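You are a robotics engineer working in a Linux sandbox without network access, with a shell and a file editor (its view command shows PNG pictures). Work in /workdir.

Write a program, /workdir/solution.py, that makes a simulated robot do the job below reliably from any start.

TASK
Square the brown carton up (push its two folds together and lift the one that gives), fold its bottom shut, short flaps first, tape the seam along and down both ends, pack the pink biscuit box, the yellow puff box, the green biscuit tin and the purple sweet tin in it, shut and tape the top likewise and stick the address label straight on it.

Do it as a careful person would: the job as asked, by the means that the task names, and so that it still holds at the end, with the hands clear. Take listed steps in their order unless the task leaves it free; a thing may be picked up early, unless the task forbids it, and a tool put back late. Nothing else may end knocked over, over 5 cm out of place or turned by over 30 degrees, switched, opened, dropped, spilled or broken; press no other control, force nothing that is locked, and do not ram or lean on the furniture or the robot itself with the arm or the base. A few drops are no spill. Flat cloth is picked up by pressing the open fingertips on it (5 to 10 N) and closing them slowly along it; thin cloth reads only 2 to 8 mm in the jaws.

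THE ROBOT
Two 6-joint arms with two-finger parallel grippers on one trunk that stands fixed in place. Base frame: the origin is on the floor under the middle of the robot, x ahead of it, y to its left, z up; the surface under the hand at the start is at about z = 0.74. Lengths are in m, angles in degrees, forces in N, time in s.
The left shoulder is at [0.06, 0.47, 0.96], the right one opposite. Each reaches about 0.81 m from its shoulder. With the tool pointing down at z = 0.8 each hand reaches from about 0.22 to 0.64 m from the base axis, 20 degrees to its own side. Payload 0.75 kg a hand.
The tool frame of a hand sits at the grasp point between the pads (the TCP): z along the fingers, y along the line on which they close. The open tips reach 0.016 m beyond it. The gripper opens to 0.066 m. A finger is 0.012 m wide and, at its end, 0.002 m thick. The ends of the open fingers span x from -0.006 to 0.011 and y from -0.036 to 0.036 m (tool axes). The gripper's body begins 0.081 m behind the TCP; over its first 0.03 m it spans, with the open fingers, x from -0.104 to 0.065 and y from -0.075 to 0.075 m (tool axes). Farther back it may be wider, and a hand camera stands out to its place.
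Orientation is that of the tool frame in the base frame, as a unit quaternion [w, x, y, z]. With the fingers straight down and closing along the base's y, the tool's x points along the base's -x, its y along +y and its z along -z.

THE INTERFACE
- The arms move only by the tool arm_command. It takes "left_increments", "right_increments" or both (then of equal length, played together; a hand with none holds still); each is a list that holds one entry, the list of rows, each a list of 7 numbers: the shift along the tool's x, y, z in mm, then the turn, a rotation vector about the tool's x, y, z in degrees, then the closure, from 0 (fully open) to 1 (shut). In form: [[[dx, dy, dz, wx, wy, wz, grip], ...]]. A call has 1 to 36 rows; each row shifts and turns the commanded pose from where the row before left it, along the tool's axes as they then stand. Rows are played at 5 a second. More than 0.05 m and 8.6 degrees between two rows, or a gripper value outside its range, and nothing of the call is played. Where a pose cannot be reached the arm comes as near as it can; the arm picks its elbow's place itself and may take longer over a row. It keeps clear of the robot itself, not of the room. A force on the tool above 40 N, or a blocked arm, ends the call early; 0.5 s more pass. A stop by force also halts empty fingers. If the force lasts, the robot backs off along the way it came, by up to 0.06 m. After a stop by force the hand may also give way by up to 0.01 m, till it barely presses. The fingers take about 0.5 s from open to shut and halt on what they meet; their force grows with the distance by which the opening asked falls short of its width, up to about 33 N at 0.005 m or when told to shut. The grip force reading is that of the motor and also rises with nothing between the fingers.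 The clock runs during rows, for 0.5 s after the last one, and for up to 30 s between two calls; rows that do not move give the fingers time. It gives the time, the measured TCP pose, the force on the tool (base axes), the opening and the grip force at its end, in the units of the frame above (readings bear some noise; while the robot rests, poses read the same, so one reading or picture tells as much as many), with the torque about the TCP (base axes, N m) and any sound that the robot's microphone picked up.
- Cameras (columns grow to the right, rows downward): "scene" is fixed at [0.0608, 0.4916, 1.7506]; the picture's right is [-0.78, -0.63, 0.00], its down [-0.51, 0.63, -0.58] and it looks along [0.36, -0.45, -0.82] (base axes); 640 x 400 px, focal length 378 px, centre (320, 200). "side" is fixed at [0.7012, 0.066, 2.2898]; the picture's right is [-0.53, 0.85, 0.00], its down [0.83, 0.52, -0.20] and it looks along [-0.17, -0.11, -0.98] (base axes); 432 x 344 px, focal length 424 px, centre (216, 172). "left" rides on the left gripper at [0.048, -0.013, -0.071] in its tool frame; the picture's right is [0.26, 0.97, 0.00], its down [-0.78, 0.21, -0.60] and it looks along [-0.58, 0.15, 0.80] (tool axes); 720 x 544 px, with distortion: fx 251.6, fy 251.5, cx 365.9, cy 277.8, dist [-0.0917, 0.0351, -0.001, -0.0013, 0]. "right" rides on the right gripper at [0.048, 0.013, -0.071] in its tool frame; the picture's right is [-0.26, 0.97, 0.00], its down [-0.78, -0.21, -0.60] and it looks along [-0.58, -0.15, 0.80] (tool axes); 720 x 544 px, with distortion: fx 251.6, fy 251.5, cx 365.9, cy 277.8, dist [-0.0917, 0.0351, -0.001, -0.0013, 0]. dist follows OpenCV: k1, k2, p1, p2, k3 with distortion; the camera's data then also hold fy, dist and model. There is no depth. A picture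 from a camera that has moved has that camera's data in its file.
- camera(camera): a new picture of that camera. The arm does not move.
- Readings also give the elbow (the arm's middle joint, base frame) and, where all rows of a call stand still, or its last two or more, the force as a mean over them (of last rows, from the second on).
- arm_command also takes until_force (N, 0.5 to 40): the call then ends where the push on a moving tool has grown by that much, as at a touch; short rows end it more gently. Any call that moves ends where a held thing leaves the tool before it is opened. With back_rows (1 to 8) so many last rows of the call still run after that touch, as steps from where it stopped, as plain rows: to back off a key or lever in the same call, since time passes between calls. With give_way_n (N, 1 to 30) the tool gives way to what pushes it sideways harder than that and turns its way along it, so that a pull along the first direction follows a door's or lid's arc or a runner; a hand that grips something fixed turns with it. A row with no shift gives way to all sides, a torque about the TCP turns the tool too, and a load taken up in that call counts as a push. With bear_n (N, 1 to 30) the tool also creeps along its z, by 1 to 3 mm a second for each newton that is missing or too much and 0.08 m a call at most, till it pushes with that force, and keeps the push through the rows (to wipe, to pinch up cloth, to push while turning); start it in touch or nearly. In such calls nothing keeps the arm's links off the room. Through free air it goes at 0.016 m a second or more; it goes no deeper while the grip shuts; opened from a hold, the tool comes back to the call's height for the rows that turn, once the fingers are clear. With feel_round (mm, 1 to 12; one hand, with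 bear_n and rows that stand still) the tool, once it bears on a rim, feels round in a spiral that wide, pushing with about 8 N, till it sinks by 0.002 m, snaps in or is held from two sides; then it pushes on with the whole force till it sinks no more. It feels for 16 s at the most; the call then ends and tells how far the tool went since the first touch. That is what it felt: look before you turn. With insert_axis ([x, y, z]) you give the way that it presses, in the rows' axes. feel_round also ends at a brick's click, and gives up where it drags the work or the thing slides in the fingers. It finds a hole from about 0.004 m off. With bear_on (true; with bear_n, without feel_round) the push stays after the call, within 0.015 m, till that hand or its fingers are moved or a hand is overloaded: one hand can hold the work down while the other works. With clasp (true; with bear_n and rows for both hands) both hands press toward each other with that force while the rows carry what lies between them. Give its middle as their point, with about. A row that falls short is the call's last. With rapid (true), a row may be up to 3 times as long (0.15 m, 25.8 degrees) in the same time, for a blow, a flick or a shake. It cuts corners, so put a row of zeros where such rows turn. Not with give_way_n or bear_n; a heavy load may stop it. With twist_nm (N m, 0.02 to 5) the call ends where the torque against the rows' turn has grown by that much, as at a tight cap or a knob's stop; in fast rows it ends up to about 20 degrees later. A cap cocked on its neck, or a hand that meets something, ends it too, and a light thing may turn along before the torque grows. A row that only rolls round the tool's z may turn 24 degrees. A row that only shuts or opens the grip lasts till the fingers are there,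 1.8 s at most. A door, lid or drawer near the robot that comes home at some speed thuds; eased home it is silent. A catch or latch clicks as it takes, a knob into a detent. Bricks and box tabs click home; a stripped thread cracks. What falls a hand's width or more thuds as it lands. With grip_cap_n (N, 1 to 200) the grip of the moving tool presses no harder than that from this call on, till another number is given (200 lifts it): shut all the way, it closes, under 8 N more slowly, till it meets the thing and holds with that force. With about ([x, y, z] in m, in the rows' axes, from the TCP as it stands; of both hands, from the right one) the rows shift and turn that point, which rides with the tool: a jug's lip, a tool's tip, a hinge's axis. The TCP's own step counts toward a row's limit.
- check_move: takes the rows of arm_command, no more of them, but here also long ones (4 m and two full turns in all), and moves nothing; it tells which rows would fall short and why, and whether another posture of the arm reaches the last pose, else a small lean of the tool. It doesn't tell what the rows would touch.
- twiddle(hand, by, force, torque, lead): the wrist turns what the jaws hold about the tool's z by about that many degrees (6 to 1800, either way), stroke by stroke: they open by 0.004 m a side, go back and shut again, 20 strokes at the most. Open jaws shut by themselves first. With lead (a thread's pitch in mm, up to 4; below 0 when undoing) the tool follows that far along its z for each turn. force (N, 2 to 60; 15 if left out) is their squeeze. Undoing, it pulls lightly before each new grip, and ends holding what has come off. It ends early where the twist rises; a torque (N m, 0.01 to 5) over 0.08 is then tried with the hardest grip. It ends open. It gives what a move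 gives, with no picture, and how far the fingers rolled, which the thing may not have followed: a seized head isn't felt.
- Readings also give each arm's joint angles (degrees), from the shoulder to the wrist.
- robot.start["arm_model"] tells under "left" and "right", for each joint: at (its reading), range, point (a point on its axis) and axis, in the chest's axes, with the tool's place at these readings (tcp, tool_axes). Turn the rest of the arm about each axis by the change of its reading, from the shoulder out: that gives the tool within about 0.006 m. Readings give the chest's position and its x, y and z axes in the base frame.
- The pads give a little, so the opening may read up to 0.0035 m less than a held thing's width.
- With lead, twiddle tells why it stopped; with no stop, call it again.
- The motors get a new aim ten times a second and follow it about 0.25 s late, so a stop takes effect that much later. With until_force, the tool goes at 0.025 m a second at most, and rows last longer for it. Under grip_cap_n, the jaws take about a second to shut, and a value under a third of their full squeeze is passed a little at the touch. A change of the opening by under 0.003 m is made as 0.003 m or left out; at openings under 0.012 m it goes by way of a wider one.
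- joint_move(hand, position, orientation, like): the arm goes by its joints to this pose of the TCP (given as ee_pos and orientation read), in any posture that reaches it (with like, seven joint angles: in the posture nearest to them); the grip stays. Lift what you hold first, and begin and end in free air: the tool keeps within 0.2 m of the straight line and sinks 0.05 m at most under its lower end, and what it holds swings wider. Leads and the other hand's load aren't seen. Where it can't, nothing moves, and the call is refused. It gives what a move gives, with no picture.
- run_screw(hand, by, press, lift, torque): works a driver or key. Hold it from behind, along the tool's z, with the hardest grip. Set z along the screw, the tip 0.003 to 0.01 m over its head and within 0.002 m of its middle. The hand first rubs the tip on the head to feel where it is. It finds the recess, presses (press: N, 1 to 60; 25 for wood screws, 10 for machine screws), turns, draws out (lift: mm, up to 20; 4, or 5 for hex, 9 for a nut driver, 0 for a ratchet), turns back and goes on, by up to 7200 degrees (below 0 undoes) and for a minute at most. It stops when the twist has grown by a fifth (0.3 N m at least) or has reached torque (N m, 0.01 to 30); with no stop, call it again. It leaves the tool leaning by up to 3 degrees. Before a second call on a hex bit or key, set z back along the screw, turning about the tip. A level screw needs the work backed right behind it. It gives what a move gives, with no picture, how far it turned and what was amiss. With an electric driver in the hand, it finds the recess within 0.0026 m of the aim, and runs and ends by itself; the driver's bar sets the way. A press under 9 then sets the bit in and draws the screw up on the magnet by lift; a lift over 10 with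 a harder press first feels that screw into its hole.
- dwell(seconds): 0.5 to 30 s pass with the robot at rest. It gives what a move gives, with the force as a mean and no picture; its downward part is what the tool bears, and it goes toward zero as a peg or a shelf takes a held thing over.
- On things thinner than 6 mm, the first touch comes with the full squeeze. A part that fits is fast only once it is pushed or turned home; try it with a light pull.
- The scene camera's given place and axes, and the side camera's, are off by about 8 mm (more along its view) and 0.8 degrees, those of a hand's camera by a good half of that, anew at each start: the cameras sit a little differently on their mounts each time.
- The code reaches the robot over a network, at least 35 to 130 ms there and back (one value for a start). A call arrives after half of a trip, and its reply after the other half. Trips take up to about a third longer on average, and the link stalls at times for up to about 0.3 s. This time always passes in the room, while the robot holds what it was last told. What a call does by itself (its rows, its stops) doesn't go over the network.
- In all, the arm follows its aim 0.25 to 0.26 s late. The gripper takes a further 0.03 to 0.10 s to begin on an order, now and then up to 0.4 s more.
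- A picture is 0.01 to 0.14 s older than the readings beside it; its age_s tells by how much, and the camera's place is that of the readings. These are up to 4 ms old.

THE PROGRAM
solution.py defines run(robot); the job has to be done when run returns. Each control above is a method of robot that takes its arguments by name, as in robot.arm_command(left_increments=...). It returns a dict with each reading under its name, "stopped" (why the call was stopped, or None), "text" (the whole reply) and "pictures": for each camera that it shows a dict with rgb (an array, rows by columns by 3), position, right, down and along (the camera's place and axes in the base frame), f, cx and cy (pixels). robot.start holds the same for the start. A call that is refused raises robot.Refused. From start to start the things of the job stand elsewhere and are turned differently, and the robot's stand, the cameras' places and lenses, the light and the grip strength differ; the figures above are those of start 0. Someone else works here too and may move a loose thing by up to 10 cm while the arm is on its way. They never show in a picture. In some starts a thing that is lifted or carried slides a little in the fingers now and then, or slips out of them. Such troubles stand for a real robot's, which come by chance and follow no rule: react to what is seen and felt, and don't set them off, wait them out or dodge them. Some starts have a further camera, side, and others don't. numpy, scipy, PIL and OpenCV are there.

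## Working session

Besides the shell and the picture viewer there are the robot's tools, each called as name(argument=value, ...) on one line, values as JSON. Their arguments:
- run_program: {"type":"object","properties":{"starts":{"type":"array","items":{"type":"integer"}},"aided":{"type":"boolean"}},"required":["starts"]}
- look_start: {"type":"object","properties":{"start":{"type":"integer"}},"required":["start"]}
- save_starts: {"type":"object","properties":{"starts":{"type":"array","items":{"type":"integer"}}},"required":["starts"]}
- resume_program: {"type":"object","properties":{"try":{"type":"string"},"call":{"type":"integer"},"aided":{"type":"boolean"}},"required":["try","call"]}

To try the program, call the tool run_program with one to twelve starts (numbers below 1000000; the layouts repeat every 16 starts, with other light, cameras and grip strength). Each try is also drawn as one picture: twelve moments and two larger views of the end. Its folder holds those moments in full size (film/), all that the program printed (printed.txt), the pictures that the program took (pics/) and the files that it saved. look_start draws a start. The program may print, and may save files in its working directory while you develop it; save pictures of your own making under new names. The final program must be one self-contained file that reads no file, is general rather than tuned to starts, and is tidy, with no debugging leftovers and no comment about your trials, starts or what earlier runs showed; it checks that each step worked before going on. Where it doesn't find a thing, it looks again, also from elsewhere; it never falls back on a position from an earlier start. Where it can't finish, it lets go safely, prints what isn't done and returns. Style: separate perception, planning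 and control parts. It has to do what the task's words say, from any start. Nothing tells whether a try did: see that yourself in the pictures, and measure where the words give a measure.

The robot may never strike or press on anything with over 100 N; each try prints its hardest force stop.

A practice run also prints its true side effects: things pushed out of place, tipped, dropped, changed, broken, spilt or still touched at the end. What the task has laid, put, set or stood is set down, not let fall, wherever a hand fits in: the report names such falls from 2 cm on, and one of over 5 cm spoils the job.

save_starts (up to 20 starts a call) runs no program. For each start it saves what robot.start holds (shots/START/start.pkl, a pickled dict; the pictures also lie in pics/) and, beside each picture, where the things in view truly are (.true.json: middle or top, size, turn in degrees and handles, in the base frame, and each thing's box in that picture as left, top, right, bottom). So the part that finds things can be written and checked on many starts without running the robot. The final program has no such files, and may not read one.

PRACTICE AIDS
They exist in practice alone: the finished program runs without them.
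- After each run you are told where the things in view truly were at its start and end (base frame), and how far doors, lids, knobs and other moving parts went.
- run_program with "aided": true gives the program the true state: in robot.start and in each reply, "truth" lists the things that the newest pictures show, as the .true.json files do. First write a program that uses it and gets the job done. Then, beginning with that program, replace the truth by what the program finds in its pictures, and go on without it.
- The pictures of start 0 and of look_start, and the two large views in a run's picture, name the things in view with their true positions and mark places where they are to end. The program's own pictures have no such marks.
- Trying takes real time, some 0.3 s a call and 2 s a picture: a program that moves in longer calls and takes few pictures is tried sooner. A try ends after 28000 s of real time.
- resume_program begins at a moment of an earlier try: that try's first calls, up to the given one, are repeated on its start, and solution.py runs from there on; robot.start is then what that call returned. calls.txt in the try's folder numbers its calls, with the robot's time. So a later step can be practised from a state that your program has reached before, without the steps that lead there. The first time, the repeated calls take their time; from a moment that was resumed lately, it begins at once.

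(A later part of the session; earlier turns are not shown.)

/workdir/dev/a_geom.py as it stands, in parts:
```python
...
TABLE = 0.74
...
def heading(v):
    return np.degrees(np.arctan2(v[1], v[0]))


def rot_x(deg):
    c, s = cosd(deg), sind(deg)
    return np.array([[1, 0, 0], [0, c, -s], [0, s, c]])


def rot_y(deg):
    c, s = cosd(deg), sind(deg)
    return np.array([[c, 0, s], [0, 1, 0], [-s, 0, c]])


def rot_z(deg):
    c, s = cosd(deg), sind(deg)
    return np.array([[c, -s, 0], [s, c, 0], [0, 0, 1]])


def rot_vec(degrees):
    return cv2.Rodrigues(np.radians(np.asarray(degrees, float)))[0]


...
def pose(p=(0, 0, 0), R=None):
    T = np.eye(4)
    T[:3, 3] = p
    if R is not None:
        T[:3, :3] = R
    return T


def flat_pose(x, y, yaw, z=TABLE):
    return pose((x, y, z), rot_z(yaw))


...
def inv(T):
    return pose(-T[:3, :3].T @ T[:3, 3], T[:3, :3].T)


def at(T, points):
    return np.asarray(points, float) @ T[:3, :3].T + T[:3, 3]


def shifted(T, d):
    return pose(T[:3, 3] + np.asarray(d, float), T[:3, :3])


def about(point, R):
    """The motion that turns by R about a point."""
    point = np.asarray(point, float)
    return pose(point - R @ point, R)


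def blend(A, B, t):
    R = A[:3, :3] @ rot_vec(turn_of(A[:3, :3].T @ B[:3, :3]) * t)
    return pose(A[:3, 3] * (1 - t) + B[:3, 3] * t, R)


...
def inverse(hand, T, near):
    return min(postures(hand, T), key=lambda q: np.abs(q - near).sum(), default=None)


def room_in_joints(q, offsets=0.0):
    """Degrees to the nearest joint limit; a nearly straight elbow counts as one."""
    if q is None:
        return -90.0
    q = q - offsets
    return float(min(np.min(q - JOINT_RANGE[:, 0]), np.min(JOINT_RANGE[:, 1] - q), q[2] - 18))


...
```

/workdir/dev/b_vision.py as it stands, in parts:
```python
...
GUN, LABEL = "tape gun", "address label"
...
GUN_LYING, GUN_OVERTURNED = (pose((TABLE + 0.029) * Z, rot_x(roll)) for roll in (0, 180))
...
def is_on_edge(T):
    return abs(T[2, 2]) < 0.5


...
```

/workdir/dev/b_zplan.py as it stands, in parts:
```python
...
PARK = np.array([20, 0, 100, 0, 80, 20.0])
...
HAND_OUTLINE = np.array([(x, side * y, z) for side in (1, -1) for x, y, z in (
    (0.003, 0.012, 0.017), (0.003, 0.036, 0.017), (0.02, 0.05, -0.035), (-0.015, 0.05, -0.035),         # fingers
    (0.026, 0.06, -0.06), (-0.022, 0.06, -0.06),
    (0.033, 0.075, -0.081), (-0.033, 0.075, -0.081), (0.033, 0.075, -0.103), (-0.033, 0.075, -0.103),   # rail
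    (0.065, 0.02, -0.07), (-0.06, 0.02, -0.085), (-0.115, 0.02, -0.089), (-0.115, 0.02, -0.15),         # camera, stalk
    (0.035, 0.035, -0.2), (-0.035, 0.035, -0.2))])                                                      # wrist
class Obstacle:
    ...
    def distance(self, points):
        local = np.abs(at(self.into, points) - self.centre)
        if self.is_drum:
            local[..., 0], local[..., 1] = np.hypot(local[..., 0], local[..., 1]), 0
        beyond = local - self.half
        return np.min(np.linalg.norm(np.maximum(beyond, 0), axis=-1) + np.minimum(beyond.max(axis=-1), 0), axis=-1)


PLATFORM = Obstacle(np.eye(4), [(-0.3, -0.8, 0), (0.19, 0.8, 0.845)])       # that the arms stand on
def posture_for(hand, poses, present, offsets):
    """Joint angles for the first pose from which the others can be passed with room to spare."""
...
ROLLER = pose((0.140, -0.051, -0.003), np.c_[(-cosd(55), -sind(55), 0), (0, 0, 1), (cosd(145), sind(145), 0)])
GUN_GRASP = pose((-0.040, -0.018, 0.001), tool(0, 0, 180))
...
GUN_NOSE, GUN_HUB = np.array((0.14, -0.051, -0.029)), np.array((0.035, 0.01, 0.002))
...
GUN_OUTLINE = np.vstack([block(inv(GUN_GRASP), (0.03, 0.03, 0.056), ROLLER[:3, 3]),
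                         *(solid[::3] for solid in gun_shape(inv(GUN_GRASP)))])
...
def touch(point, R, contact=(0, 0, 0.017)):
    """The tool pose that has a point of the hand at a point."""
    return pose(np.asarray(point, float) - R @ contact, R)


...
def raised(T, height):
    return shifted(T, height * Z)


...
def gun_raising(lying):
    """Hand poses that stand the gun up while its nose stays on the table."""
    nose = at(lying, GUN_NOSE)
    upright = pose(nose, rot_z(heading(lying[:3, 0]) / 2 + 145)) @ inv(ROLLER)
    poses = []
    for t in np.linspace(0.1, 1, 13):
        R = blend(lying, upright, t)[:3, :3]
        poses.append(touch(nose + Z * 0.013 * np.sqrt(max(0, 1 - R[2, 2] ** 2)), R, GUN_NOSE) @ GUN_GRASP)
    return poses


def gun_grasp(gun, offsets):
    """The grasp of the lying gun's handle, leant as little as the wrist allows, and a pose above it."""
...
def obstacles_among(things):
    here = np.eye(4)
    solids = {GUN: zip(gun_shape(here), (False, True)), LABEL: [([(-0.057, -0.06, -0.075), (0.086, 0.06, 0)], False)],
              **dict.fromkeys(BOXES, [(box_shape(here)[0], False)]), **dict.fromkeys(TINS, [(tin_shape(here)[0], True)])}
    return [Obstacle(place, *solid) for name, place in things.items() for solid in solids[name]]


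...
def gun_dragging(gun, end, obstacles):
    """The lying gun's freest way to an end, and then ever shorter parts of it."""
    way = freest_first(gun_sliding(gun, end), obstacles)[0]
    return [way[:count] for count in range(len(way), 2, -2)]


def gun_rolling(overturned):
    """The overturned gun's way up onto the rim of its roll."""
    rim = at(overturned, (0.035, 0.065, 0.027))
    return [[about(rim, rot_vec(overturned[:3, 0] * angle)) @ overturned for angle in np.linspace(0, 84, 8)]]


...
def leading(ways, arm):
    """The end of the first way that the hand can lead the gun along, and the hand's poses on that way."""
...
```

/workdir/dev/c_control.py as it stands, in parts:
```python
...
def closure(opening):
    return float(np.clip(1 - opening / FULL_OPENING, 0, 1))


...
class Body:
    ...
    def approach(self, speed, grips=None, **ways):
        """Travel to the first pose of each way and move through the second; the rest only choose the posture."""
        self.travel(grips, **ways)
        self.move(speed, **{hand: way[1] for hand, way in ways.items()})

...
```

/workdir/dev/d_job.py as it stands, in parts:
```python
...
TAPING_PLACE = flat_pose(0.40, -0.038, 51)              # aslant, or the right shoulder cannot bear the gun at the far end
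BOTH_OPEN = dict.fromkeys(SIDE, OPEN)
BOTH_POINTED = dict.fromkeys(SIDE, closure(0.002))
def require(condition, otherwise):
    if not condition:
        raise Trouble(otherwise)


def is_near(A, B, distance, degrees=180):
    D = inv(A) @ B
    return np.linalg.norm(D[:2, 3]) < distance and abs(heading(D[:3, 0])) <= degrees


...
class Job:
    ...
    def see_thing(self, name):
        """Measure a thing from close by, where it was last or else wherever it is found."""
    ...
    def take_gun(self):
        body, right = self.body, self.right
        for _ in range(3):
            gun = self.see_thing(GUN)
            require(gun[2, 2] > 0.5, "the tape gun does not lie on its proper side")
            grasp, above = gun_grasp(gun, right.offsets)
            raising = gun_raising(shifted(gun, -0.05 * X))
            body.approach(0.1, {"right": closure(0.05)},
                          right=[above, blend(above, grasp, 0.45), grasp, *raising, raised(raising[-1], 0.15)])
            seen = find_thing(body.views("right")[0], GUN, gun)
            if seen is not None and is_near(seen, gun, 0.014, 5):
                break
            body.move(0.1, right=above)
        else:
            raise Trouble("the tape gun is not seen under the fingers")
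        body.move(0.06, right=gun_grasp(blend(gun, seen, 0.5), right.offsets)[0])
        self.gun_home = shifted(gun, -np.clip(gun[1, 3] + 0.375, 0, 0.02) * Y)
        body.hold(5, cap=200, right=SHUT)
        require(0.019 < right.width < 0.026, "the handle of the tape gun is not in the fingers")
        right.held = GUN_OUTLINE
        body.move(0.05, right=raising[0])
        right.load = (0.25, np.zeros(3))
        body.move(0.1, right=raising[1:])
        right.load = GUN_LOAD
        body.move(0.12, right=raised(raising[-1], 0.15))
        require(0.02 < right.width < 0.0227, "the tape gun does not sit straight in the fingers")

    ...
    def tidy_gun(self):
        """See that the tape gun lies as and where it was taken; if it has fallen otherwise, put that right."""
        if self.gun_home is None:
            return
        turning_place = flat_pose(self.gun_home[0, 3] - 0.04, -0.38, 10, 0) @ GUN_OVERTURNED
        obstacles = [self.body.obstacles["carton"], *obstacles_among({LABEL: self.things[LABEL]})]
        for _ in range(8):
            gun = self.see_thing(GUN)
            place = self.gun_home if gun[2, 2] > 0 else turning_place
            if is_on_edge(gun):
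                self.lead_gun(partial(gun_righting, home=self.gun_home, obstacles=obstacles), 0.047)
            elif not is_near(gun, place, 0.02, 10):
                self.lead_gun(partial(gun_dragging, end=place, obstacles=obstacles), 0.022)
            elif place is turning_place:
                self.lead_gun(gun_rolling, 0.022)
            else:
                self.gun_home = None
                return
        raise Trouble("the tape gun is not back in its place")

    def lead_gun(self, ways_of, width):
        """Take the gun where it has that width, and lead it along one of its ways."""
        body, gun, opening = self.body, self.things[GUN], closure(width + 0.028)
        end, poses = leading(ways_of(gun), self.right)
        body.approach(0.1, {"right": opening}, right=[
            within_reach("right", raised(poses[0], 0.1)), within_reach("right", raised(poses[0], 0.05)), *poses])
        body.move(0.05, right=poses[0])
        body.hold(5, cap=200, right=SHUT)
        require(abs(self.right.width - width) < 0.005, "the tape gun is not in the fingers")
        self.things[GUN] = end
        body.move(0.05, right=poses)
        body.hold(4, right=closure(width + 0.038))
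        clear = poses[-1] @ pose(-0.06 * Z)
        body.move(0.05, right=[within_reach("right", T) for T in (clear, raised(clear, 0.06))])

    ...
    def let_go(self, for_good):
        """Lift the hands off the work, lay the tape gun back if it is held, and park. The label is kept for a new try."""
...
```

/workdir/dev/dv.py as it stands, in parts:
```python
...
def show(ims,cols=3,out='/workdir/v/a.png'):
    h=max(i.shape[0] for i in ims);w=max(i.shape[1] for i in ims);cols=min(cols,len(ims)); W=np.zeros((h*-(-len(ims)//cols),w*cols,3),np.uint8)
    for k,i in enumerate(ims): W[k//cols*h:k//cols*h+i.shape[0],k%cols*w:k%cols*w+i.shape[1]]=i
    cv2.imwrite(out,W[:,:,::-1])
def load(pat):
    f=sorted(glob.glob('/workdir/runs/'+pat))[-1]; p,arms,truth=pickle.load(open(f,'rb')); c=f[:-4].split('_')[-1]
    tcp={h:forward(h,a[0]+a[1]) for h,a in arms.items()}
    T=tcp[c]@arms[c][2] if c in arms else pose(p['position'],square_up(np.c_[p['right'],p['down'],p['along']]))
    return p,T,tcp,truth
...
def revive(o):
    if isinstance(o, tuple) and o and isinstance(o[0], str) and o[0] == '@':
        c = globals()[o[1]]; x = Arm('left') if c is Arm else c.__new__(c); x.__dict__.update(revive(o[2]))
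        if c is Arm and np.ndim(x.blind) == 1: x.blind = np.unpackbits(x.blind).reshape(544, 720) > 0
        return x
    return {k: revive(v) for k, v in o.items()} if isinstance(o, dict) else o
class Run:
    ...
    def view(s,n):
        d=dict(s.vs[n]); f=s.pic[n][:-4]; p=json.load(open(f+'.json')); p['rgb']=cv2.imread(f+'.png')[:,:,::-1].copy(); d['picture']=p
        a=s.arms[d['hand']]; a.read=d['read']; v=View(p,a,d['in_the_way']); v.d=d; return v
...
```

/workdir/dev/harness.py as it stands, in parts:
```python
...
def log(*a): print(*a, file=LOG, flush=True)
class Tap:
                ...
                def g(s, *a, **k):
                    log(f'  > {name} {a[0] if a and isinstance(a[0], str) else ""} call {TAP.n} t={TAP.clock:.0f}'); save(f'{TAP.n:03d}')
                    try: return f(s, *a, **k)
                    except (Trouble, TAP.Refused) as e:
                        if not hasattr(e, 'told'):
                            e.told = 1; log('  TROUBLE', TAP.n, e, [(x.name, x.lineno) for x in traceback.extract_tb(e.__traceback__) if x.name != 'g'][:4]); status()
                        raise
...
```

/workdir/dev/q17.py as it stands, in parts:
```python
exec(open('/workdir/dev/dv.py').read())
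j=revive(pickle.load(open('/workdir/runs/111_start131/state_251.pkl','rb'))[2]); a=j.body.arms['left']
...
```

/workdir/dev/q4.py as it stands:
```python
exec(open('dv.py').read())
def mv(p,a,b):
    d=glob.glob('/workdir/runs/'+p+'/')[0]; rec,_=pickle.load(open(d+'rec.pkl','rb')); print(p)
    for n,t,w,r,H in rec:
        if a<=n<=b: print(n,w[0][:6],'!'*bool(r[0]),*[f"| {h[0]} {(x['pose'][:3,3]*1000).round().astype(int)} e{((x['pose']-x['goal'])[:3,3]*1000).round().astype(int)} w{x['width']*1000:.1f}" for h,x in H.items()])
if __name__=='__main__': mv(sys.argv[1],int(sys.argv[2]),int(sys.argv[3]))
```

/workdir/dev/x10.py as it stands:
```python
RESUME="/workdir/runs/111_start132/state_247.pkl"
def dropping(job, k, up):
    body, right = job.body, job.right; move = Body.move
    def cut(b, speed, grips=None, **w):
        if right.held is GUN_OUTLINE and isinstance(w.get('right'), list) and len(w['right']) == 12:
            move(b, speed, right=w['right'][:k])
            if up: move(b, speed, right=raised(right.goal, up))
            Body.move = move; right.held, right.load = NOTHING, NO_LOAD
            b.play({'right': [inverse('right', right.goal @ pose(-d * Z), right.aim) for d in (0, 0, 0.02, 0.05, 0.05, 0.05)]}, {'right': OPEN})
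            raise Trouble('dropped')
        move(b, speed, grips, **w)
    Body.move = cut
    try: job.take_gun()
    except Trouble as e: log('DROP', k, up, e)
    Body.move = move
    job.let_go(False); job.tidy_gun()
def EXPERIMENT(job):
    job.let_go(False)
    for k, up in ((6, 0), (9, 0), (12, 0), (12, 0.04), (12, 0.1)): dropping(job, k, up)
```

resume_program(try="111_start132", call=247, aided=true)

```text
start 132: the program ran to its end; ended at 624 s after 156 calls; force stops 0; side effects: post gun is still touched; picture: runs/116_start132/film.png
truly, at the start (base frame, m): brown carton middle [0.497, 0.041, 0.742], turned -128.0 degrees; pink biscuit box middle [0.5, 0.385, 0.766], turned 125.0 degrees; brown carton inside top [0.463, 0.067, 0.818], turned -128.0 degrees; yellow puff box middle [0.422, 0.329, 0.766], turned 125.0 degrees; green biscuit tin middle [0.438, 0.473, 0.766], turned 125.0 degrees; purple sweet tin middle [0.359, 0.417, 0.766], turned 125.0 degrees; address label middle [0.663, -0.33, 0.815], turned -89.0 degrees; order board middle [0.435, 0.394, 0.744], turned 125.0 degrees; brown carton back bottom flap middle [0.337, -0.025, 0.751], turned to 0.0 degrees (shut 90.0, open 0.0); brown carton back wall middle [0.405, -0.078, 0.751], turned to 178.0 degrees (shut 90.0, open 0.0); brown carton back top flap middle [0.473, -0.13, 0.751], turned to 0.0 degrees (shut 90.0, open 0.0); brown carton front bottom flap middle [0.428, 0.094, 0.742], turned to 0.0 degrees (shut 90.0, open 0.0); brown carton left bottom flap middle [0.453, 0.119, 0.748], turned to 0.0 degrees (shut 90.0, open 0.0); brown carton left wall middle [0.518, 0.069, 0.748], turned to 2.0 degrees (shut 90.0, open 0.0); brown carton front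 top flap middle [0.565, -0.012, 0.742], turned to 0.0 degrees (shut 90.0, open 0.0); brown carton left top flap middle [0.583, 0.018, 0.748], turned to 0.0 degrees (shut 90.0, open 0.0)
truly, at the end (base frame, m): brown carton middle [0.362, -0.105, 0.864], turned -32.0 degrees; pink biscuit box middle [0.5, 0.385, 0.766], turned 125.0 degrees; yellow puff box middle [0.422, 0.329, 0.766], turned 125.0 degrees; green biscuit tin middle [0.438, 0.473, 0.766], turned 125.0 degrees; purple sweet tin middle [0.359, 0.417, 0.766], turned 125.0 degrees; address label middle [0.663, -0.33, 0.815], turned -89.0 degrees; blue tape gun middle [0.662, -0.485, 0.789], turned 157.0 degrees; label feeder middle [0.689, -0.329, 0.777], turned -89.0 degrees; order board middle [0.435, 0.394, 0.744], turned 125.0 degrees; carton leaflet middle [0.894, -0.336, 0.873], turned -87.0 degrees; brown carton back bottom flap middle [0.433, -0.003, 0.937], turned to 49.8 degrees (shut 90.0, open 0.0); brown carton back wall middle [0.448, 0.022, 0.864], turned to 92.6 degrees (shut 90.0, open 0.0); brown carton left bottom flap middle [0.342, -0.004, 0.906], turned to 93.0 degrees (shut 90.0, open 0.0); brown carton left wall middle [0.31, 0.018, 0.864], turned to 87.4 degrees (shut 90.0, open 0.0); brown carton right wall middle [0.5, -0.1, 0.864], turned to 87.4 degrees (shut 90.0, open 0.0); brown carton right top flap middle [0.5, -0.1, 0.782], turned to 0.0 degrees (shut 90.0, open 0.0)
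truly, parts that move: brown carton back bottom flap turns from 90 (shut) to 0 (open) degrees: 0 at the start, -0.8 to 90.4 on the way, 49.8 at the end; brown carton back wall turns from 90 (shut) to 0 (open) degrees: 178 at the start, 45 to 178 on the way, 92.6 at the end; brown carton back top flap turns from 90 (shut) to 0 (open) degrees: 0 at the start, 0 to 3.7 on the way, 0.8 at the end; brown carton front bottom flap turns from 90 (shut) to 0 (open) degrees: 0 at the start, -0.8 to 90.4 on the way, 50.3 at the end; brown carton left bottom flap turns from 90 (shut) to 0 (open) degrees: 0 at the start, -0.5 to 163.1 on the way, 93 at the end; brown carton left wall turns from 90 (shut) to 0 (open) degrees: 2 at the start, 2 to 135 on the way, 87.4 at the end; brown carton front top flap turns from 90 (shut) to 0 (open) degrees: 0 at the start, -1.9 to 1.5 on the way, 1 at the end; brown carton left top flap turns from 90 (shut) to 0 (open) degrees: 0 at the start, 0 to 0 on the way, 0 at the end
EXC
```

```bash
cd /workdir/dev; grep -v "snap\|heard: rip\|> let_go\|> park\| l p \| r p " /workdir/runs/116_start132/log.txt | cut -c1-150 | uniq -f2 | head -70
```

```text
  > take_gun  call 256 t=365
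    thing 259 tape gun (array([ 0.461, -0.421,  0.769]), 10, [0, 1]) true [0.46, -0.42, 0.769] yaw 10.0 tilt 0
    thing 263 tape gun (array([ 0.455, -0.42 ,  0.769]), 9, [0, 1]) true [0.46, -0.42, 0.769] yaw 10.0 tilt 0
  TROUBLE 268 dropped [('take_gun', 1681), ('cut', 2163)]
DROP 6 0 dropped
  > tidy_gun  call 277 t=404
    thing 280 tape gun (array([ 0.432, -0.371,  0.769]), -24, [0, 1]) true [0.431, -0.369, 0.769] yaw -23.0 tilt 0
  > lead_gun  call 280 t=406
    thing 290 tape gun (array([ 0.461, -0.421,  0.769]), 10, [0, 1]) true [0.459, -0.42, 0.769] yaw 10.0 tilt 0
  > take_gun  call 290 t=422
    thing 293 tape gun (array([ 0.46 , -0.421,  0.769]), 10, [0, 1]) true [0.459, -0.42, 0.769] yaw 10.0 tilt 0
    thing 297 tape gun (array([ 0.455, -0.42 ,  0.769]), 10, [0, 1]) true [0.459, -0.42, 0.769] yaw 10.0 tilt 0
  TROUBLE 302 dropped [('take_gun', 1681), ('cut', 2163)]
DROP 9 0 dropped
  > tidy_gun  call 311 t=462
    thing 314 tape gun (array([ 0.457, -0.368,  0.769]), -47, [0, 1]) true [0.457, -0.366, 0.769] yaw -47.0 tilt 0
  > lead_gun  call 314 t=464
    thing 324 tape gun (array([ 0.462, -0.42 ,  0.769]), 10, [0, 1]) true [0.46, -0.42, 0.769] yaw 10.0 tilt 0
  > take_gun  call 324 t=483
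    thing 327 tape gun (array([ 0.461, -0.421,  0.769]), 10, [0, 1]) true [0.46, -0.42, 0.769] yaw 10.0 tilt 0
    thing 331 tape gun (array([ 0.456, -0.42 ,  0.769]), 10, [0, 1]) true [0.46, -0.42, 0.769] yaw 10.0 tilt 0
  TROUBLE 336 dropped [('take_gun', 1681), ('cut', 2163)]
DROP 12 0 dropped
  > tidy_gun  call 345 t=523
    thing 348 tape gun None true [0.516, -0.474, 0.786] yaw -7.0 tilt 90
    thing 354 tape gun (array([ 0.514, -0.477,  0.786]), -7, [1, 0]) true [0.516, -0.474, 0.786] yaw -7.0 tilt 90
  > lead_gun  call 354 t=533
    thing 364 tape gun (array([ 0.46 , -0.4  ,  0.769]), 7, [0, 1]) true [0.458, -0.399, 0.769] yaw 7.0 tilt 0
  > lead_gun  call 364 t=554
    thing 374 tape gun (array([ 0.462, -0.414,  0.769]), 11, [0, 1]) true [0.46, -0.413, 0.769] yaw 11.0 tilt 0
  > take_gun  call 374 t=569
    thing 377 tape gun (array([ 0.461, -0.414,  0.769]), 11, [0, 1]) true [0.46, -0.413, 0.769] yaw 11.0 tilt 0
    thing 381 tape gun (array([ 0.455, -0.413,  0.769]), 10, [0, 1]) true [0.46, -0.413, 0.769] yaw 11.0 tilt 0
  TROUBLE 387 dropped [('take_gun', 1681), ('cut', 2163)]
DROP 12 0.04 dropped
  > tidy_gun  call 396 t=611
    thing 399 tape gun (array([ 0.663, -0.486,  0.791]), 156, [-1, 0]) true [0.662, -0.486, 0.789] yaw 157.0 tilt 90
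  > lead_gun  call 399 t=613
  TROUBLE 403 the tape gun is not in the fingers [('lead_gun', 1727), ('require', 1360)]
Traceback (most recent call last):
  File "solution.py", line 2137, in run
    if EXPERIMENT: EXPERIMENT(JOB)
                   ~~~~~~~~~~^^^^^
  File "solution.py", line 2172, in EXPERIMENT
    for k, up in ((6, 0), (9, 0), (12, 0), (12, 0.04), (12, 0.1)): dropping(job, k, up)
                                                                   ~~~~~~~~^^^^^^^^^^^^
  File "solution.py", line 2169, in dropping
    job.let_go(False); job.tidy_gun()
  File "solution.py", line 2078, in g
    try: return f(s, *a, **k)
                ~^^^^^^^^^^^^
  File "solution.py", line 1709, in tidy_gun
    self.lead_gun(partial(gun_righting, home=self.gun_home, obstacles=obstacles), 0.047)
    ~~~~~~~~~~~~~^^^^^^^^^^^^^^^^^^^^^^^^^^^^^^^^^^^^^^^^^^^^^^^^^^^^^^^^^^^^^^^^^^^^^^^
  File "solution.py", line 2078, in g
    try: return f(s, *a, **k)
                ~^^^^^^^^^^^^
  File "solution.py", line 1727, in lead_gun
    require(abs(self.right.width - width) < 0.005, "the tape gun is not in the fingers")
    ~~~~~~~^^^^^^^^^^^^^^^^^^^^^^^^^^^^^^^^^^^^^^^^^^^^^^^^^^^^^^^^^^^^^^^^^^^^^^^^^^^^^
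  File "solution.py", line 1360, in require
    raise Trouble(otherwise)
<run_path>.Trouble: the tape gun is not in the fingers

end 403 623.7 mid [ 0.405 -0.041  0.864] yaw 58.0 tilt 90 bbf=50 btf~1 bw=93 fbf~50 ftf~1 lbf=93 ltf~0 lw=87 rbf~95 rtf=0 rw~87 
```

```bash
cd /workdir/dev; python3 q4.py 116_start132 399 403 | cut -c1-200; tail -32 /workdir/runs/116_start132/log.txt | grep " r p " | cut -c1-200; rm -f /workdir/v/a.png; python3 - <<'E'
exec(open('/workdir/dev/dv.py').read())
r=Run('116_start132'); ims=[]
for n in (348,399):
    v=r.view(n); im=v.d['picture']['rgb']; ims.append((255*(im/255.)**0.7).astype(np.uint8)[80:440,130:610])
ims.append(cv2.imread('/workdir/runs/116_start132/film/'+sorted(__import__('os').listdir('/workdir/runs/116_start132/film'))[-1])[:180,300:540,::-1].repeat(2,0).repeat(2,1))
show(ims,3)
E
```

```text
116_start132
400 lead_g  | r [ 624 -469  937] e[-2  2 -1] w66.0
401 lead_g  | r [ 625 -470  887] e[-1  2 -1] w66.0
402 lead_g  | r [ 627 -469  838] e[0 3 0] w66.0
403 lead_g  | r [ 627 -470  837] e[ 0  2 -1] w54.0
    403  r p [ 0.627 -0.47   0.837] err [-0.1  2.3 -0.9] F [-4.6, 0.4, 2.2] w 0.054
```

View /workdir/v/a.png

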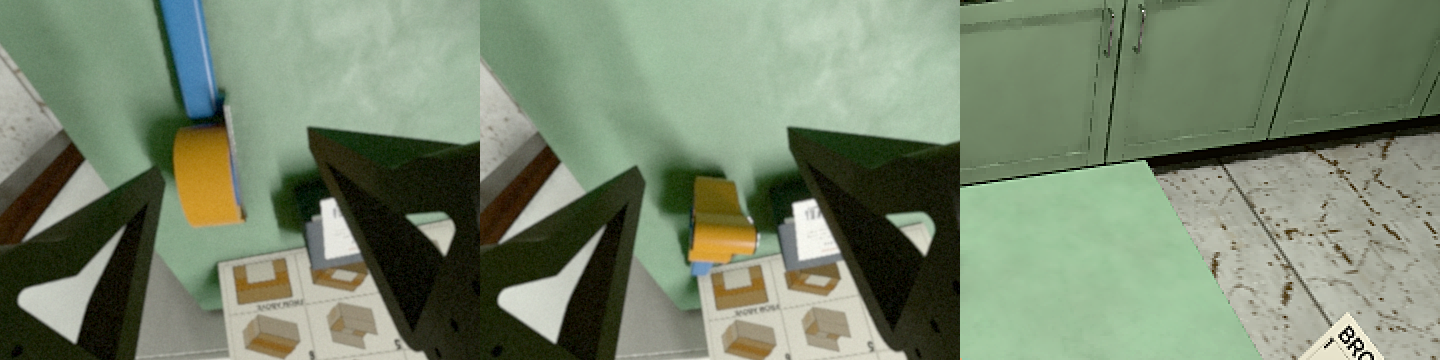

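```bash
cd /workdir/dev; python3 - <<'E'
s=open('d_job.py').read()
s=s.replace('''obstacles=obstacles), 0.047)''','''obstacles=obstacles), ROLL_WIDTHS)''').replace('''obstacles=obstacles), 0.022)''','''obstacles=obstacles), HANDLE_WIDTHS)''').replace("self.lead_gun(gun_rolling, 0.022)","self.lead_gun(gun_rolling, HANDLE_WIDTHS)")
s=s.replace('''    def lead_gun(self, ways_of, width):
        """Take the gun where it has that width, and lead it along one of its ways."""
        body, gun, opening = self.body, self.things[GUN], closure(width + 0.028)
        end, poses = leading(ways_of(gun), self.right)
        body.approach(0.1, {"right": opening}, right=[
''','''    def lead_gun(self, ways_of, widths):
        """Take the gun by a part that is within some widths, and lead it along one of its ways."""
        body = self.body
        end, poses = leading(ways_of(self.things[GUN]), self.right)
        body.approach(0.1, {"right": closure(widths[1] + 0.024)}, right=[
''').replace('require(abs(self.right.width - width) < 0.005, "the tape gun is not in the fingers")','require(widths[0] < self.right.width < widths[1], "the tape gun is not in the fingers")').replace("closure(width + 0.038)","closure(widths[1] + 0.034)")
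s=s.replace('require(0.019 < right.width < 0.026, "the handle','require(HANDLE_WIDTHS[0] < right.width < HANDLE_WIDTHS[1], "the handle')
s=s.replace("BOTH_OPEN = ","HANDLE_WIDTHS, ROLL_WIDTHS = (0.019, 0.026), (0.043, 0.059)\nBOTH_OPEN = ",1)
open('d_job.py','w').write(s)
E
cat > q18.py <<'E'
exec(open('/workdir/dev/dv.py').read())
def raising(lying,pitch,az):
    nose = at(lying, GUN_NOSE)
    upright = pose(nose, rot_z(heading(lying[:3, 0]) / 2 + az) @ rot_y(pitch)) @ inv(ROLLER)
    poses = []
    for t in np.linspace(0.1, 1, 13):
        R = blend(lying, upright, t)[:3, :3]
        poses.append(touch(nose + Z * 0.013 * np.sqrt(max(0, 1 - R[2, 2] ** 2)), R, GUN_NOSE) @ GUN_GRASP)
    return poses
for pitch,az in ((0,145),(-20,145),(-30,145),(-30,160),(-30,130),(-40,145)):
    out=[];low=[];pl=[]
    for x in (0.36,0.41,0.46):
        for y in (-0.35,-0.41,-0.47):
            gun=flat_pose(x,y,9,0)@GUN_LYING; grasp,above=gun_grasp(gun,np.zeros(6)); r=raising(shifted(gun,-0.05*X),pitch,az); W=[above,blend(above,grasp,0.45),grasp,*r,raised(r[-1],0.15)]
            try:
                q=posture_for('right',W,PARK,np.zeros(6)); room=99; jump=0
                for A,B in zip(W,W[1:]):
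                    for t in (0.25,0.5,0.75,1): q0=q; q=inverse('right',blend(A,B,t),q); room=min(room,room_in_joints(q)); jump=max(jump,np.abs(q-q0).max())
                P=np.array([at(T,HAND_OUTLINE) for T in r]); G=np.array([at(T,GUN_OUTLINE[8:]) for T in r[2:]])
                out.append(f'{room:.0f}/{jump:.0f}'); low.append((round(1000*(P[...,2].min()-TABLE)),round(1000*(G[...,2].min()-TABLE)))); pl.append(round(1000*PLATFORM.distance(P).min()))
            except Trouble: out.append('X')
    print(pitch,az,*out,low[0],pl, q.round())
E
python3 q18.py
```

```text
0 145 8/10 8/9 7/8 6/8 6/8 5/7 5/7 4/7 4/7 (21, 27) [27, 27, 27, 37, 37, 37, 80, 80, 80] [-31.  12. 113. -90. -90.  20.]
-20 145 8/8 8/8 7/7 6/7 6/7 5/6 5/7 4/6 4/6 (27, 35) [36, 36, 36, 47, 47, 47, 88, 88, 88] [-31.  20.  97. -90. -90.  48.]
-30 145 8/8 8/7 7/7 6/7 6/6 5/6 5/6 4/6 4/6 (30, 37) [41, 41, 41, 53, 53, 53, 92, 92, 92] [-31.  26.  88. -90. -90.  62.]
-30 160 8/7 3/6 X 6/6 6/6 X 5/6 4/6 2/6 (32, 38) [46, 46, 58, 58, 96, 96, 96] [ -29.   37.   68.  -94. -103.   69.]
-30 130 8/9 8/8 7/7 6/8 6/7 5/7 5/7 4/7 4/6 (27, 36) [36, 36, 36, 47, 47, 47, 88, 88, 88] [-30.  16. 104. -82. -77.  55.]
-40 145 8/7 8/7 7/6 6/6 6/6 5/6 5/6 4/6 4/5 (33, 40) [47, 47, 47, 58, 58, 58, 97, 97, 97] [-31.  32.  78. -90. -90.  75.]
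```

```bash
cd /workdir/dev; sed -i 's|upright = pose(nose, rot_z(heading(lying\[:3, 0\]) / 2 + 145)) @ inv(ROLLER)|upright = pose(nose, rot_z(heading(lying[:3, 0]) / 2 + 145) @ rot_y(-30)) @ inv(ROLLER)|' b_zplan.py; grep -n "upright = pose(nose" b_zplan.py; python3 dry2.py 2>&1 | cut -c1-200 | grep -i "gun\|tape\|FAIL" | grep -v "^0 \[" | head -20; python3 - <<'E'
s=open('/workdir/dev/x10.py').read()
s=s.replace('111_start132/state_247','111_start131/state_240')
s=s[:s.index('def EXPERIMENT')]+'''def EXPERIMENT(job):
    try: job.take_gun()
    except Trouble as e: log('REAL', e)
    for k, up in ((0, 0), (12, 0), (12, 0.04), (12, 0.1), (12, 0.15)):
        try:
            if k: dropping(job, k, up)
            else: job.let_go(False); job.tidy_gun()
        except Trouble:
            job.let_go(False); job.tidy_gun()
'''
open('/workdir/dev/x10.py','w').write(s)
E
./mk x10.py
```

```text
279:    upright = pose(nose, rot_z(heading(lying[:3, 0]) / 2 + 145) @ rot_y(-30)) @ inv(ROLLER)
take_gun r label {0: 6, 7: 7} 2
put_gun_back r label {0: 6, 3: 7, 7: 7} 3
put_gun_back r room {1: 3, 2: 3, 3: 3, 4: 3, 6: 3} 16
run_tape r platform {0: 3, 1: 3, 2: 3, 3: 3, 4: 3} 16
take_gun r room {4: 4, 6: 4, 10: 4, 14: 4, 1: 5} 8
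put_gun_back r feeder {2: 7} 1
```

resume_program(try="115_start131", call=240, aided=true)

```text
start 131: the program ran to its end; ended at 531 s after 123 calls; force stops 0; side effects: none; picture: runs/117_start131/film.png
truly, at the start (base frame, m): brown carton middle [0.458, 0.082, 0.742], turned -90.0 degrees; pink biscuit box middle [0.492, 0.305, 0.766], turned 55.0 degrees; brown carton inside top [0.416, 0.082, 0.818], turned -90.0 degrees; yellow puff box middle [0.414, 0.36, 0.766], turned 55.0 degrees; green biscuit tin middle [0.555, 0.393, 0.766], turned 55.0 degrees; purple sweet tin middle [0.477, 0.448, 0.766], turned 55.0 degrees; address label middle [0.666, -0.426, 0.815], turned -98.0 degrees; brown carton back bottom flap middle [0.372, -0.068, 0.751], turned to 0.0 degrees (shut 90.0, open 0.0); brown carton back wall middle [0.458, -0.068, 0.751], turned to 178.0 degrees (shut 90.0, open 0.0); order board middle [0.479, 0.369, 0.744], turned 55.0 degrees; brown carton front bottom flap middle [0.372, 0.082, 0.742], turned to 0.0 degrees (shut 90.0, open 0.0); brown carton left bottom flap middle [0.376, 0.117, 0.748], turned to 0.0 degrees (shut 90.0, open 0.0); brown carton back top flap middle [0.544, -0.068, 0.751], turned to 0.0 degrees (shut 90.0, open 0.0); brown carton left wall middle [0.458, 0.117, 0.748], turned to 2.0 degrees (shut 90.0, open 0.0); brown carton front top flap middle [0.545, 0.082, 0.742], turned to 0.0 degrees (shut 90.0, open 0.0); brown carton left top flap middle [0.541, 0.117, 0.748], turned to 0.0 degrees (shut 90.0, open 0.0)
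truly, at the end (base frame, m): brown carton middle [0.353, -0.111, 0.864], turned -34.0 degrees; pink biscuit box middle [0.492, 0.305, 0.766], turned 55.0 degrees; yellow puff box middle [0.414, 0.36, 0.766], turned 55.0 degrees; green biscuit tin middle [0.555, 0.393, 0.766], turned 55.0 degrees; purple sweet tin middle [0.477, 0.448, 0.766], turned 55.0 degrees; address label middle [0.666, -0.426, 0.815], turned -98.0 degrees; blue tape gun middle [0.513, -0.425, 0.827], turned 118.0 degrees; order board middle [0.479, 0.369, 0.744], turned 55.0 degrees; label feeder middle [0.692, -0.429, 0.777], turned -98.0 degrees; brown carton right bottom flap middle [0.461, -0.09, 0.902], turned to 99.1 degrees (shut 90.0, open 0.0); brown carton front bottom flap middle [0.37, -0.086, 0.935], turned to 53.4 degrees (shut 90.0, open 0.0); brown carton back wall middle [0.444, 0.012, 0.864], turned to 92.6 degrees (shut 90.0, open 0.0); brown carton back bottom flap middle [0.427, -0.013, 0.935], turned to 53.4 degrees (shut 90.0, open 0.0); brown carton left wall middle [0.306, 0.013, 0.864], turned to 87.4 degrees (shut 90.0, open 0.0); brown carton left bottom flap middle [0.336, -0.009, 0.902], turned to 99.5 degrees (shut 90.0, open 0.0); brown carton right top flap middle [0.491, -0.113, 0.782], turned to -0.0 degrees (shut 90.0, open 0.0)
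truly, parts that move: brown carton back bottom flap turns from 90 (shut) to 0 (open) degrees: 0 at the start, 0 to 90.5 on the way, 53.4 at the end; brown carton back wall turns from 90 (shut) to 0 (open) degrees: 178 at the start, 45 to 178 on the way, 92.6 at the end; brown carton front bottom flap turns from 90 (shut) to 0 (open) degrees: 0 at the start, 0 to 90.6 on the way, 53.4 at the end; brown carton left bottom flap turns from 90 (shut) to 0 (open) degrees: 0 at the start, -0.1 to 170.9 on the way, 99.5 at the end; brown carton back top flap turns from 90 (shut) to 0 (open) degrees: 0 at the start, -0.1 to 2.7 on the way, 0.7 at the end; brown carton left wall turns from 90 (shut) to 0 (open) degrees: 2 at the start, 2 to 135 on the way, 87.4 at the end; brown carton front top flap turns from 90 (shut) to 0 (open) degrees: 0 at the start, -0.2 to 2.1 on the way, 1 at the end; brown carton left top flap turns from 90 (shut) to 0 (open) degrees: 0 at the start, 0 to 0 on the way, 0 at the end
EXC
```

```bash
cd /workdir/dev; grep -v "snap\|heard: rip\|> let_go\|> park\| l p \| r p \|dropped \[\|take_gun  \|tidy_gun  " /workdir/runs/117_start131/log.txt | cut -c1-130 | uniq -f2 | head -60
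```

```text
    thing 243 tape gun (array([ 0.469, -0.4  ,  0.769]), 11, [0, 1]) true [0.459, -0.405, 0.769] yaw 11.0 tilt 0
    thing 247 tape gun (array([ 0.465, -0.4  ,  0.769]), 10, [0, 1]) true [0.459, -0.405, 0.769] yaw 11.0 tilt 0
      ! 251 359.7 stopped in row 19 (right hand): the held thing left the tool; the commanded pose is now the measured one
  TROUBLE 251 stopped in row 19 (right hand): the held thing left the tool; the commanded pose is now the measured one [('take_gun
REAL stopped in row 19 (right hand): the held thing left the tool; the commanded pose is now the measured one
    thing 265 tape gun (array([ 0.405, -0.342,  0.786]), -60, [1, 0]) true [0.396, -0.345, 0.786] yaw -61.0 tilt 90
  > lead_gun  call 265 t=379
    thing 275 tape gun (array([ 0.413, -0.42 ,  0.769]), 8, [0, 1]) true [0.403, -0.424, 0.769] yaw 7.0 tilt 0
  > lead_gun  call 275 t=402
    thing 285 tape gun (array([ 0.465, -0.401,  0.769]), 12, [0, 1]) true [0.455, -0.406, 0.769] yaw 11.0 tilt 0
    thing 292 tape gun (array([ 0.461, -0.401,  0.769]), 11, [0, 1]) true [0.455, -0.406, 0.769] yaw 11.0 tilt 0
DROP 12 0 dropped
    thing 309 tape gun None true [0.513, -0.425, 0.827] yaw 118.0 tilt 90
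  TROUBLE 330 the tape gun is not seen [('tidy_gun', 1707), ('see_thing', 1446)]
    thing 342 tape gun None true [0.513, -0.425, 0.827] yaw 118.0 tilt 90
  TROUBLE 363 the tape gun is not seen [('tidy_gun', 1707), ('see_thing', 1446)]
Traceback (most recent call last):
  File "solution.py", line 2176, in EXPERIMENT
    if k: dropping(job, k, up)
          ~~~~~~~~^^^^^^^^^^^^
  File "solution.py", line 2170, in dropping
    job.let_go(False); job.tidy_gun()
  File "solution.py", line 2079, in g
    try: return f(s, *a, **k)
                ~^^^^^^^^^^^^
  File "solution.py", line 1707, in tidy_gun
    gun = self.see_thing(GUN)
  File "solution.py", line 1446, in see_thing
    raise Trouble(f"the {name} is not seen")
<run_path>.Trouble: the tape gun is not seen

During handling of the above exception, another exception occurred:

Traceback (most recent call last):
  File "solution.py", line 2138, in run
    if EXPERIMENT: EXPERIMENT(JOB)
                   ~~~~~~~~~~^^^^^
  File "solution.py", line 2179, in EXPERIMENT
    job.let_go(False); job.tidy_gun()
  File "solution.py", line 2079, in g
    try: return f(s, *a, **k)
                ~^^^^^^^^^^^^
  File "solution.py", line 1707, in tidy_gun
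    gun = self.see_thing(GUN)
  File "solution.py", line 1446, in see_thing
    raise Trouble(f"the {name} is not seen")
<run_path>.Trouble: the tape gun is not seen

end 363 531.1 mid [ 0.398 -0.05   0.864] yaw 56.0 tilt 90 bbf=53 btf=1 bw=93 fbf=53 ftf~1 lbf=100 ltf~0 lw=87 rbf~99 rtf~-0 rw~87 
```

```bash
cd /workdir/dev; cat > x10.py <<'E'
RESUME="/workdir/runs/116_start132/state_256.pkl"
def EXPERIMENT(job):
    gun = job.see_thing(GUN); job.gun_home = gun
    obstacles = [job.body.obstacles["carton"], *obstacles_among({LABEL: job.things[LABEL]})]
    job.lead_gun(partial(gun_dragging, end=flat_pose(0.42, -0.45, -40, 0) @ GUN_LYING, obstacles=obstacles), HANDLE_WIDTHS)
    gun = job.see_thing(GUN)
    job.lead_gun(lambda g: [[about(at(g, (0.035, 0.065, -0.029)), rot_vec(g[:3, 0] * -a)) @ g for a in np.linspace(0, 84, 8)]], HANDLE_WIDTHS)
    gun = job.see_thing(GUN)
    if is_on_edge(gun):
        job.things[GUN] = gun @ about(GUN_HUB, rot_x(180))
        job.lead_gun(partial(gun_righting, home=job.gun_home, obstacles=obstacles), ROLL_WIDTHS)
    log('NOW TIDY')
    for _ in range(2):
        try: return job.tidy_gun()
        except Trouble: job.let_go(False)
E
./mk x10.py
```

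```text
(no output)
```

resume_program(try="116_start132", call=256, aided=true)

```text
start 132: the program ran to its end; ended at 385 s after 13 calls; force stops 0; side effects: none; picture: runs/118_start132/film.png
truly, at the start (base frame, m): brown carton middle [0.497, 0.041, 0.742], turned -128.0 degrees; pink biscuit box middle [0.5, 0.385, 0.766], turned 125.0 degrees; brown carton inside top [0.463, 0.067, 0.818], turned -128.0 degrees; yellow puff box middle [0.422, 0.329, 0.766], turned 125.0 degrees; green biscuit tin middle [0.438, 0.473, 0.766], turned 125.0 degrees; purple sweet tin middle [0.359, 0.417, 0.766], turned 125.0 degrees; address label middle [0.663, -0.33, 0.815], turned -89.0 degrees; order board middle [0.435, 0.394, 0.744], turned 125.0 degrees; brown carton back bottom flap middle [0.337, -0.025, 0.751], turned to 0.0 degrees (shut 90.0, open 0.0); brown carton back wall middle [0.405, -0.078, 0.751], turned to 178.0 degrees (shut 90.0, open 0.0); brown carton back top flap middle [0.473, -0.13, 0.751], turned to 0.0 degrees (shut 90.0, open 0.0); brown carton front bottom flap middle [0.428, 0.094, 0.742], turned to 0.0 degrees (shut 90.0, open 0.0); brown carton left bottom flap middle [0.453, 0.119, 0.748], turned to 0.0 degrees (shut 90.0, open 0.0); brown carton left wall middle [0.518, 0.069, 0.748], turned to 2.0 degrees (shut 90.0, open 0.0); brown carton front top flap middle [0.565, -0.012, 0.742], turned to 0.0 degrees (shut 90.0, open 0.0); brown carton left top flap middle [0.583, 0.018, 0.748], turned to 0.0 degrees (shut 90.0, open 0.0)
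truly, at the end (base frame, m): brown carton middle [0.362, -0.105, 0.864], turned -32.0 degrees; pink biscuit box middle [0.5, 0.385, 0.766], turned 125.0 degrees; brown carton inside top [0.403, -0.04, 0.906], turned -32.0 degrees; yellow puff box middle [0.422, 0.329, 0.766], turned 125.0 degrees; green biscuit tin middle [0.438, 0.473, 0.766], turned 125.0 degrees; purple sweet tin middle [0.359, 0.417, 0.766], turned 125.0 degrees; address label middle [0.663, -0.33, 0.815], turned -89.0 degrees; blue tape gun middle [0.421, -0.447, 0.769], turned -39.0 degrees; order board middle [0.435, 0.394, 0.744], turned 125.0 degrees; label feeder middle [0.689, -0.329, 0.777], turned -89.0 degrees; brown carton back bottom flap middle [0.433, -0.003, 0.937], turned to 49.8 degrees (shut 90.0, open 0.0); brown carton back wall middle [0.448, 0.022, 0.864], turned to 92.6 degrees (shut 90.0, open 0.0); brown carton left bottom flap middle [0.342, -0.004, 0.906], turned to 93.0 degrees (shut 90.0, open 0.0); brown carton left wall middle [0.31, 0.018, 0.864], turned to 87.4 degrees (shut 90.0, open 0.0); brown carton right wall middle [0.5, -0.1, 0.864], turned to 87.4 degrees (shut 90.0, open 0.0); brown carton front bottom flap middle [0.378, -0.08, 0.937], turned to 50.3 degrees (shut 90.0, open 0.0)
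truly, parts that move: brown carton back bottom flap turns from 90 (shut) to 0 (open) degrees: 0 at the start, 0 to 89.9 on the way, 49.8 at the end; brown carton back wall turns from 90 (shut) to 0 (open) degrees: 178 at the start, 92.6 to 178 on the way, 92.6 at the end; brown carton back top flap turns from 90 (shut) to 0 (open) degrees: 0 at the start, 0 to 0 on the way, 0 at the end; brown carton front bottom flap turns from 90 (shut) to 0 (open) degrees: 0 at the start, 0 to 90.4 on the way, 50.3 at the end; brown carton left bottom flap turns from 90 (shut) to 0 (open) degrees: 0 at the start, 0 to 93 on the way, 93 at the end; brown carton left wall turns from 90 (shut) to 0 (open) degrees: 2 at the start, 2 to 87.4 on the way, 87.4 at the end; brown carton front top flap turns from 90 (shut) to 0 (open) degrees: 0 at the start, 0 to 1 on the way, 1 at the end; brown carton left top flap turns from 90 (shut) to 0 (open) degrees: 0 at the start, 0 to 0 on the way, 0 at the end
EXC
```

```bash
cd /workdir/dev; grep -v "snap\|heard: rip\|> let_go\|> park\| l p \| r p \|dropped \[\|take_gun  \|tidy_gun  " /workdir/runs/118_start132/log.txt | cut -c1-130 | uniq -f2 | head -50
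```

```text
    thing 259 tape gun (array([ 0.461, -0.421,  0.769]), 10, [0, 1]) true [0.46, -0.42, 0.769] yaw 10.0 tilt 0
  > lead_gun  call 259 t=367
    thing 269 tape gun (array([ 0.421, -0.449,  0.769]), -39, [0, 1]) true [0.421, -0.447, 0.769] yaw -39.0 tilt 0
  > lead_gun  call 269 t=385
  TROUBLE 269 the tape gun lies out of reach [('lead_gun', 1723), ('leading', 1044)]
Traceback (most recent call last):
  File "solution.py", line 2138, in run
    if EXPERIMENT: EXPERIMENT(JOB)
                   ~~~~~~~~~~^^^^^
  File "solution.py", line 2161, in EXPERIMENT
    job.lead_gun(lambda g: [[about(at(g, (0.035, 0.065, -0.029)), rot_vec(g[:3, 0] * -a)) @ g for a in np.linspace(0, 84, 8)]], HA
    ~~~~~~~~~~~~^^^^^^^^^^^^^^^^^^^^^^^^^^^^^^^^^^^^^^^^^^^^^^^^^^^^^^^^^^^^^^^^^^^^^^^^^^^^^^^^^^^^^^^^^^^^^^^^^^^^^^^^^^^^^^^^^^
  File "solution.py", line 2079, in g
    try: return f(s, *a, **k)
                ~^^^^^^^^^^^^
  File "solution.py", line 1723, in lead_gun
    end, poses = leading(ways_of(self.things[GUN]), self.right)
                 ~~~~~~~^^^^^^^^^^^^^^^^^^^^^^^^^^^^^^^^^^^^^^^
  File "solution.py", line 1044, in leading
    raise Trouble("the tape gun lies out of reach")
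<run_path>.Trouble: the tape gun lies out of reach

end 269 384.9 mid [ 0.405 -0.041  0.864] yaw 58.0 tilt 90 bbf=50 btf~1 bw=93 fbf=50 ftf~1 lbf=93 ltf~0 lw=87 rbf~95 rtf~0 rw=87 
```

```bash
cd /workdir/dev; cat > q19.py <<'E'
exec(open('/workdir/dev/dv.py').read())
j=revive(pickle.load(open('/workdir/runs/118_start132/state_269.pkl','rb'))[2]); arm=j.body.arms['right']
obs=[j.body.obstacles['carton'],*obstacles_among({LABEL:j.things[LABEL]})]
def tryit(ways):
    try:
        end,poses=leading(ways,arm); P=np.array([at(T,HAND_OUTLINE) for T in poses]); return min(round(1000*o.distance(P).min()) for o in (PLATFORM,*obs)),round(1000*(P[...,2].min()-TABLE))
    except Trouble: return 'X'
print('stage',[(yaw,tryit([[about(at(g,(0.035,0.065,-0.029)),rot_vec(g[:3,0]*-a))@g for a in np.linspace(0,84,8)]])) for yaw in range(-180,180,30) for g in [flat_pose(0.44,-0.45,yaw,0)@GUN_LYING]])
for x in (0.32,0.37,0.42): print('roll',x,[(yaw,tryit(gun_rolling(flat_pose(x,-0.38,yaw,0)@GUN_OVERTURNED))) for yaw in range(-90,90,20)])
for yaw in range(-180,180,45):
    g=flat_pose(0.48,-0.42,yaw,0)@GUN_OVERTURNED; place=flat_pose(0.42,-0.38,10,0)@GUN_OVERTURNED; out=[]
    for _ in range(4):
        if is_near(g,place,0.02,10): break
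        try: g,_=leading(gun_dragging(g,place,obs),arm); out.append(round(heading(g[:3,0])))
        except Trouble: out.append('X'); break
    print(yaw,out,end='; ')
E
python3 q19.py
```

```text
stage [(-180, (49, 13)), (-150, 'X'), (-120, (51, 13)), (-90, (16, 13)), (-60, (16, 13)), (-30, 'X'), (0, (10, 13)), (30, (41, 13)), (60, (-33, 13)), (90, (-33, 13)), (120, (2, 13)), (150, (68, 13))]
roll 0.32 [(-90, (-62, 11)), (-70, 'X'), (-50, (-64, 11)), (-30, (-32, 11)), (-10, (0, 11)), (10, (20, 11)), (30, (20, 11)), (50, (12, 11)), (70, 'X')]
roll 0.37 [(-90, (-32, 11)), (-70, 'X'), (-50, (-32, 11)), (-30, (-27, 11)), (-10, (50, 11)), (10, (70, 11)), (30, (70, 11)), (50, (62, 11)), (70, 'X')]
roll 0.42 [(-90, (-32, 11)), (-70, 'X'), (-50, (-32, 11)), (-30, (23, 11)), (-10, (100, 11)), (10, (119, 11)), (30, (94, 11)), (50, 'X'), (70, 'X')]
-180 [10]; -135 [10]; -90 [10]; -45 [10]; 0 [10]; 45 [10]; 90 [10]; 135 [10]; 
```

```bash
cd /workdir/dev; sed -i 's/flat_pose(0.42, -0.45, -40, 0)/flat_pose(0.44, -0.46, 25, 0)/; s#116_start132/state_256#118_start132/state_269#' x10.py; ./mk x10.py
```

```text
(no output)
```

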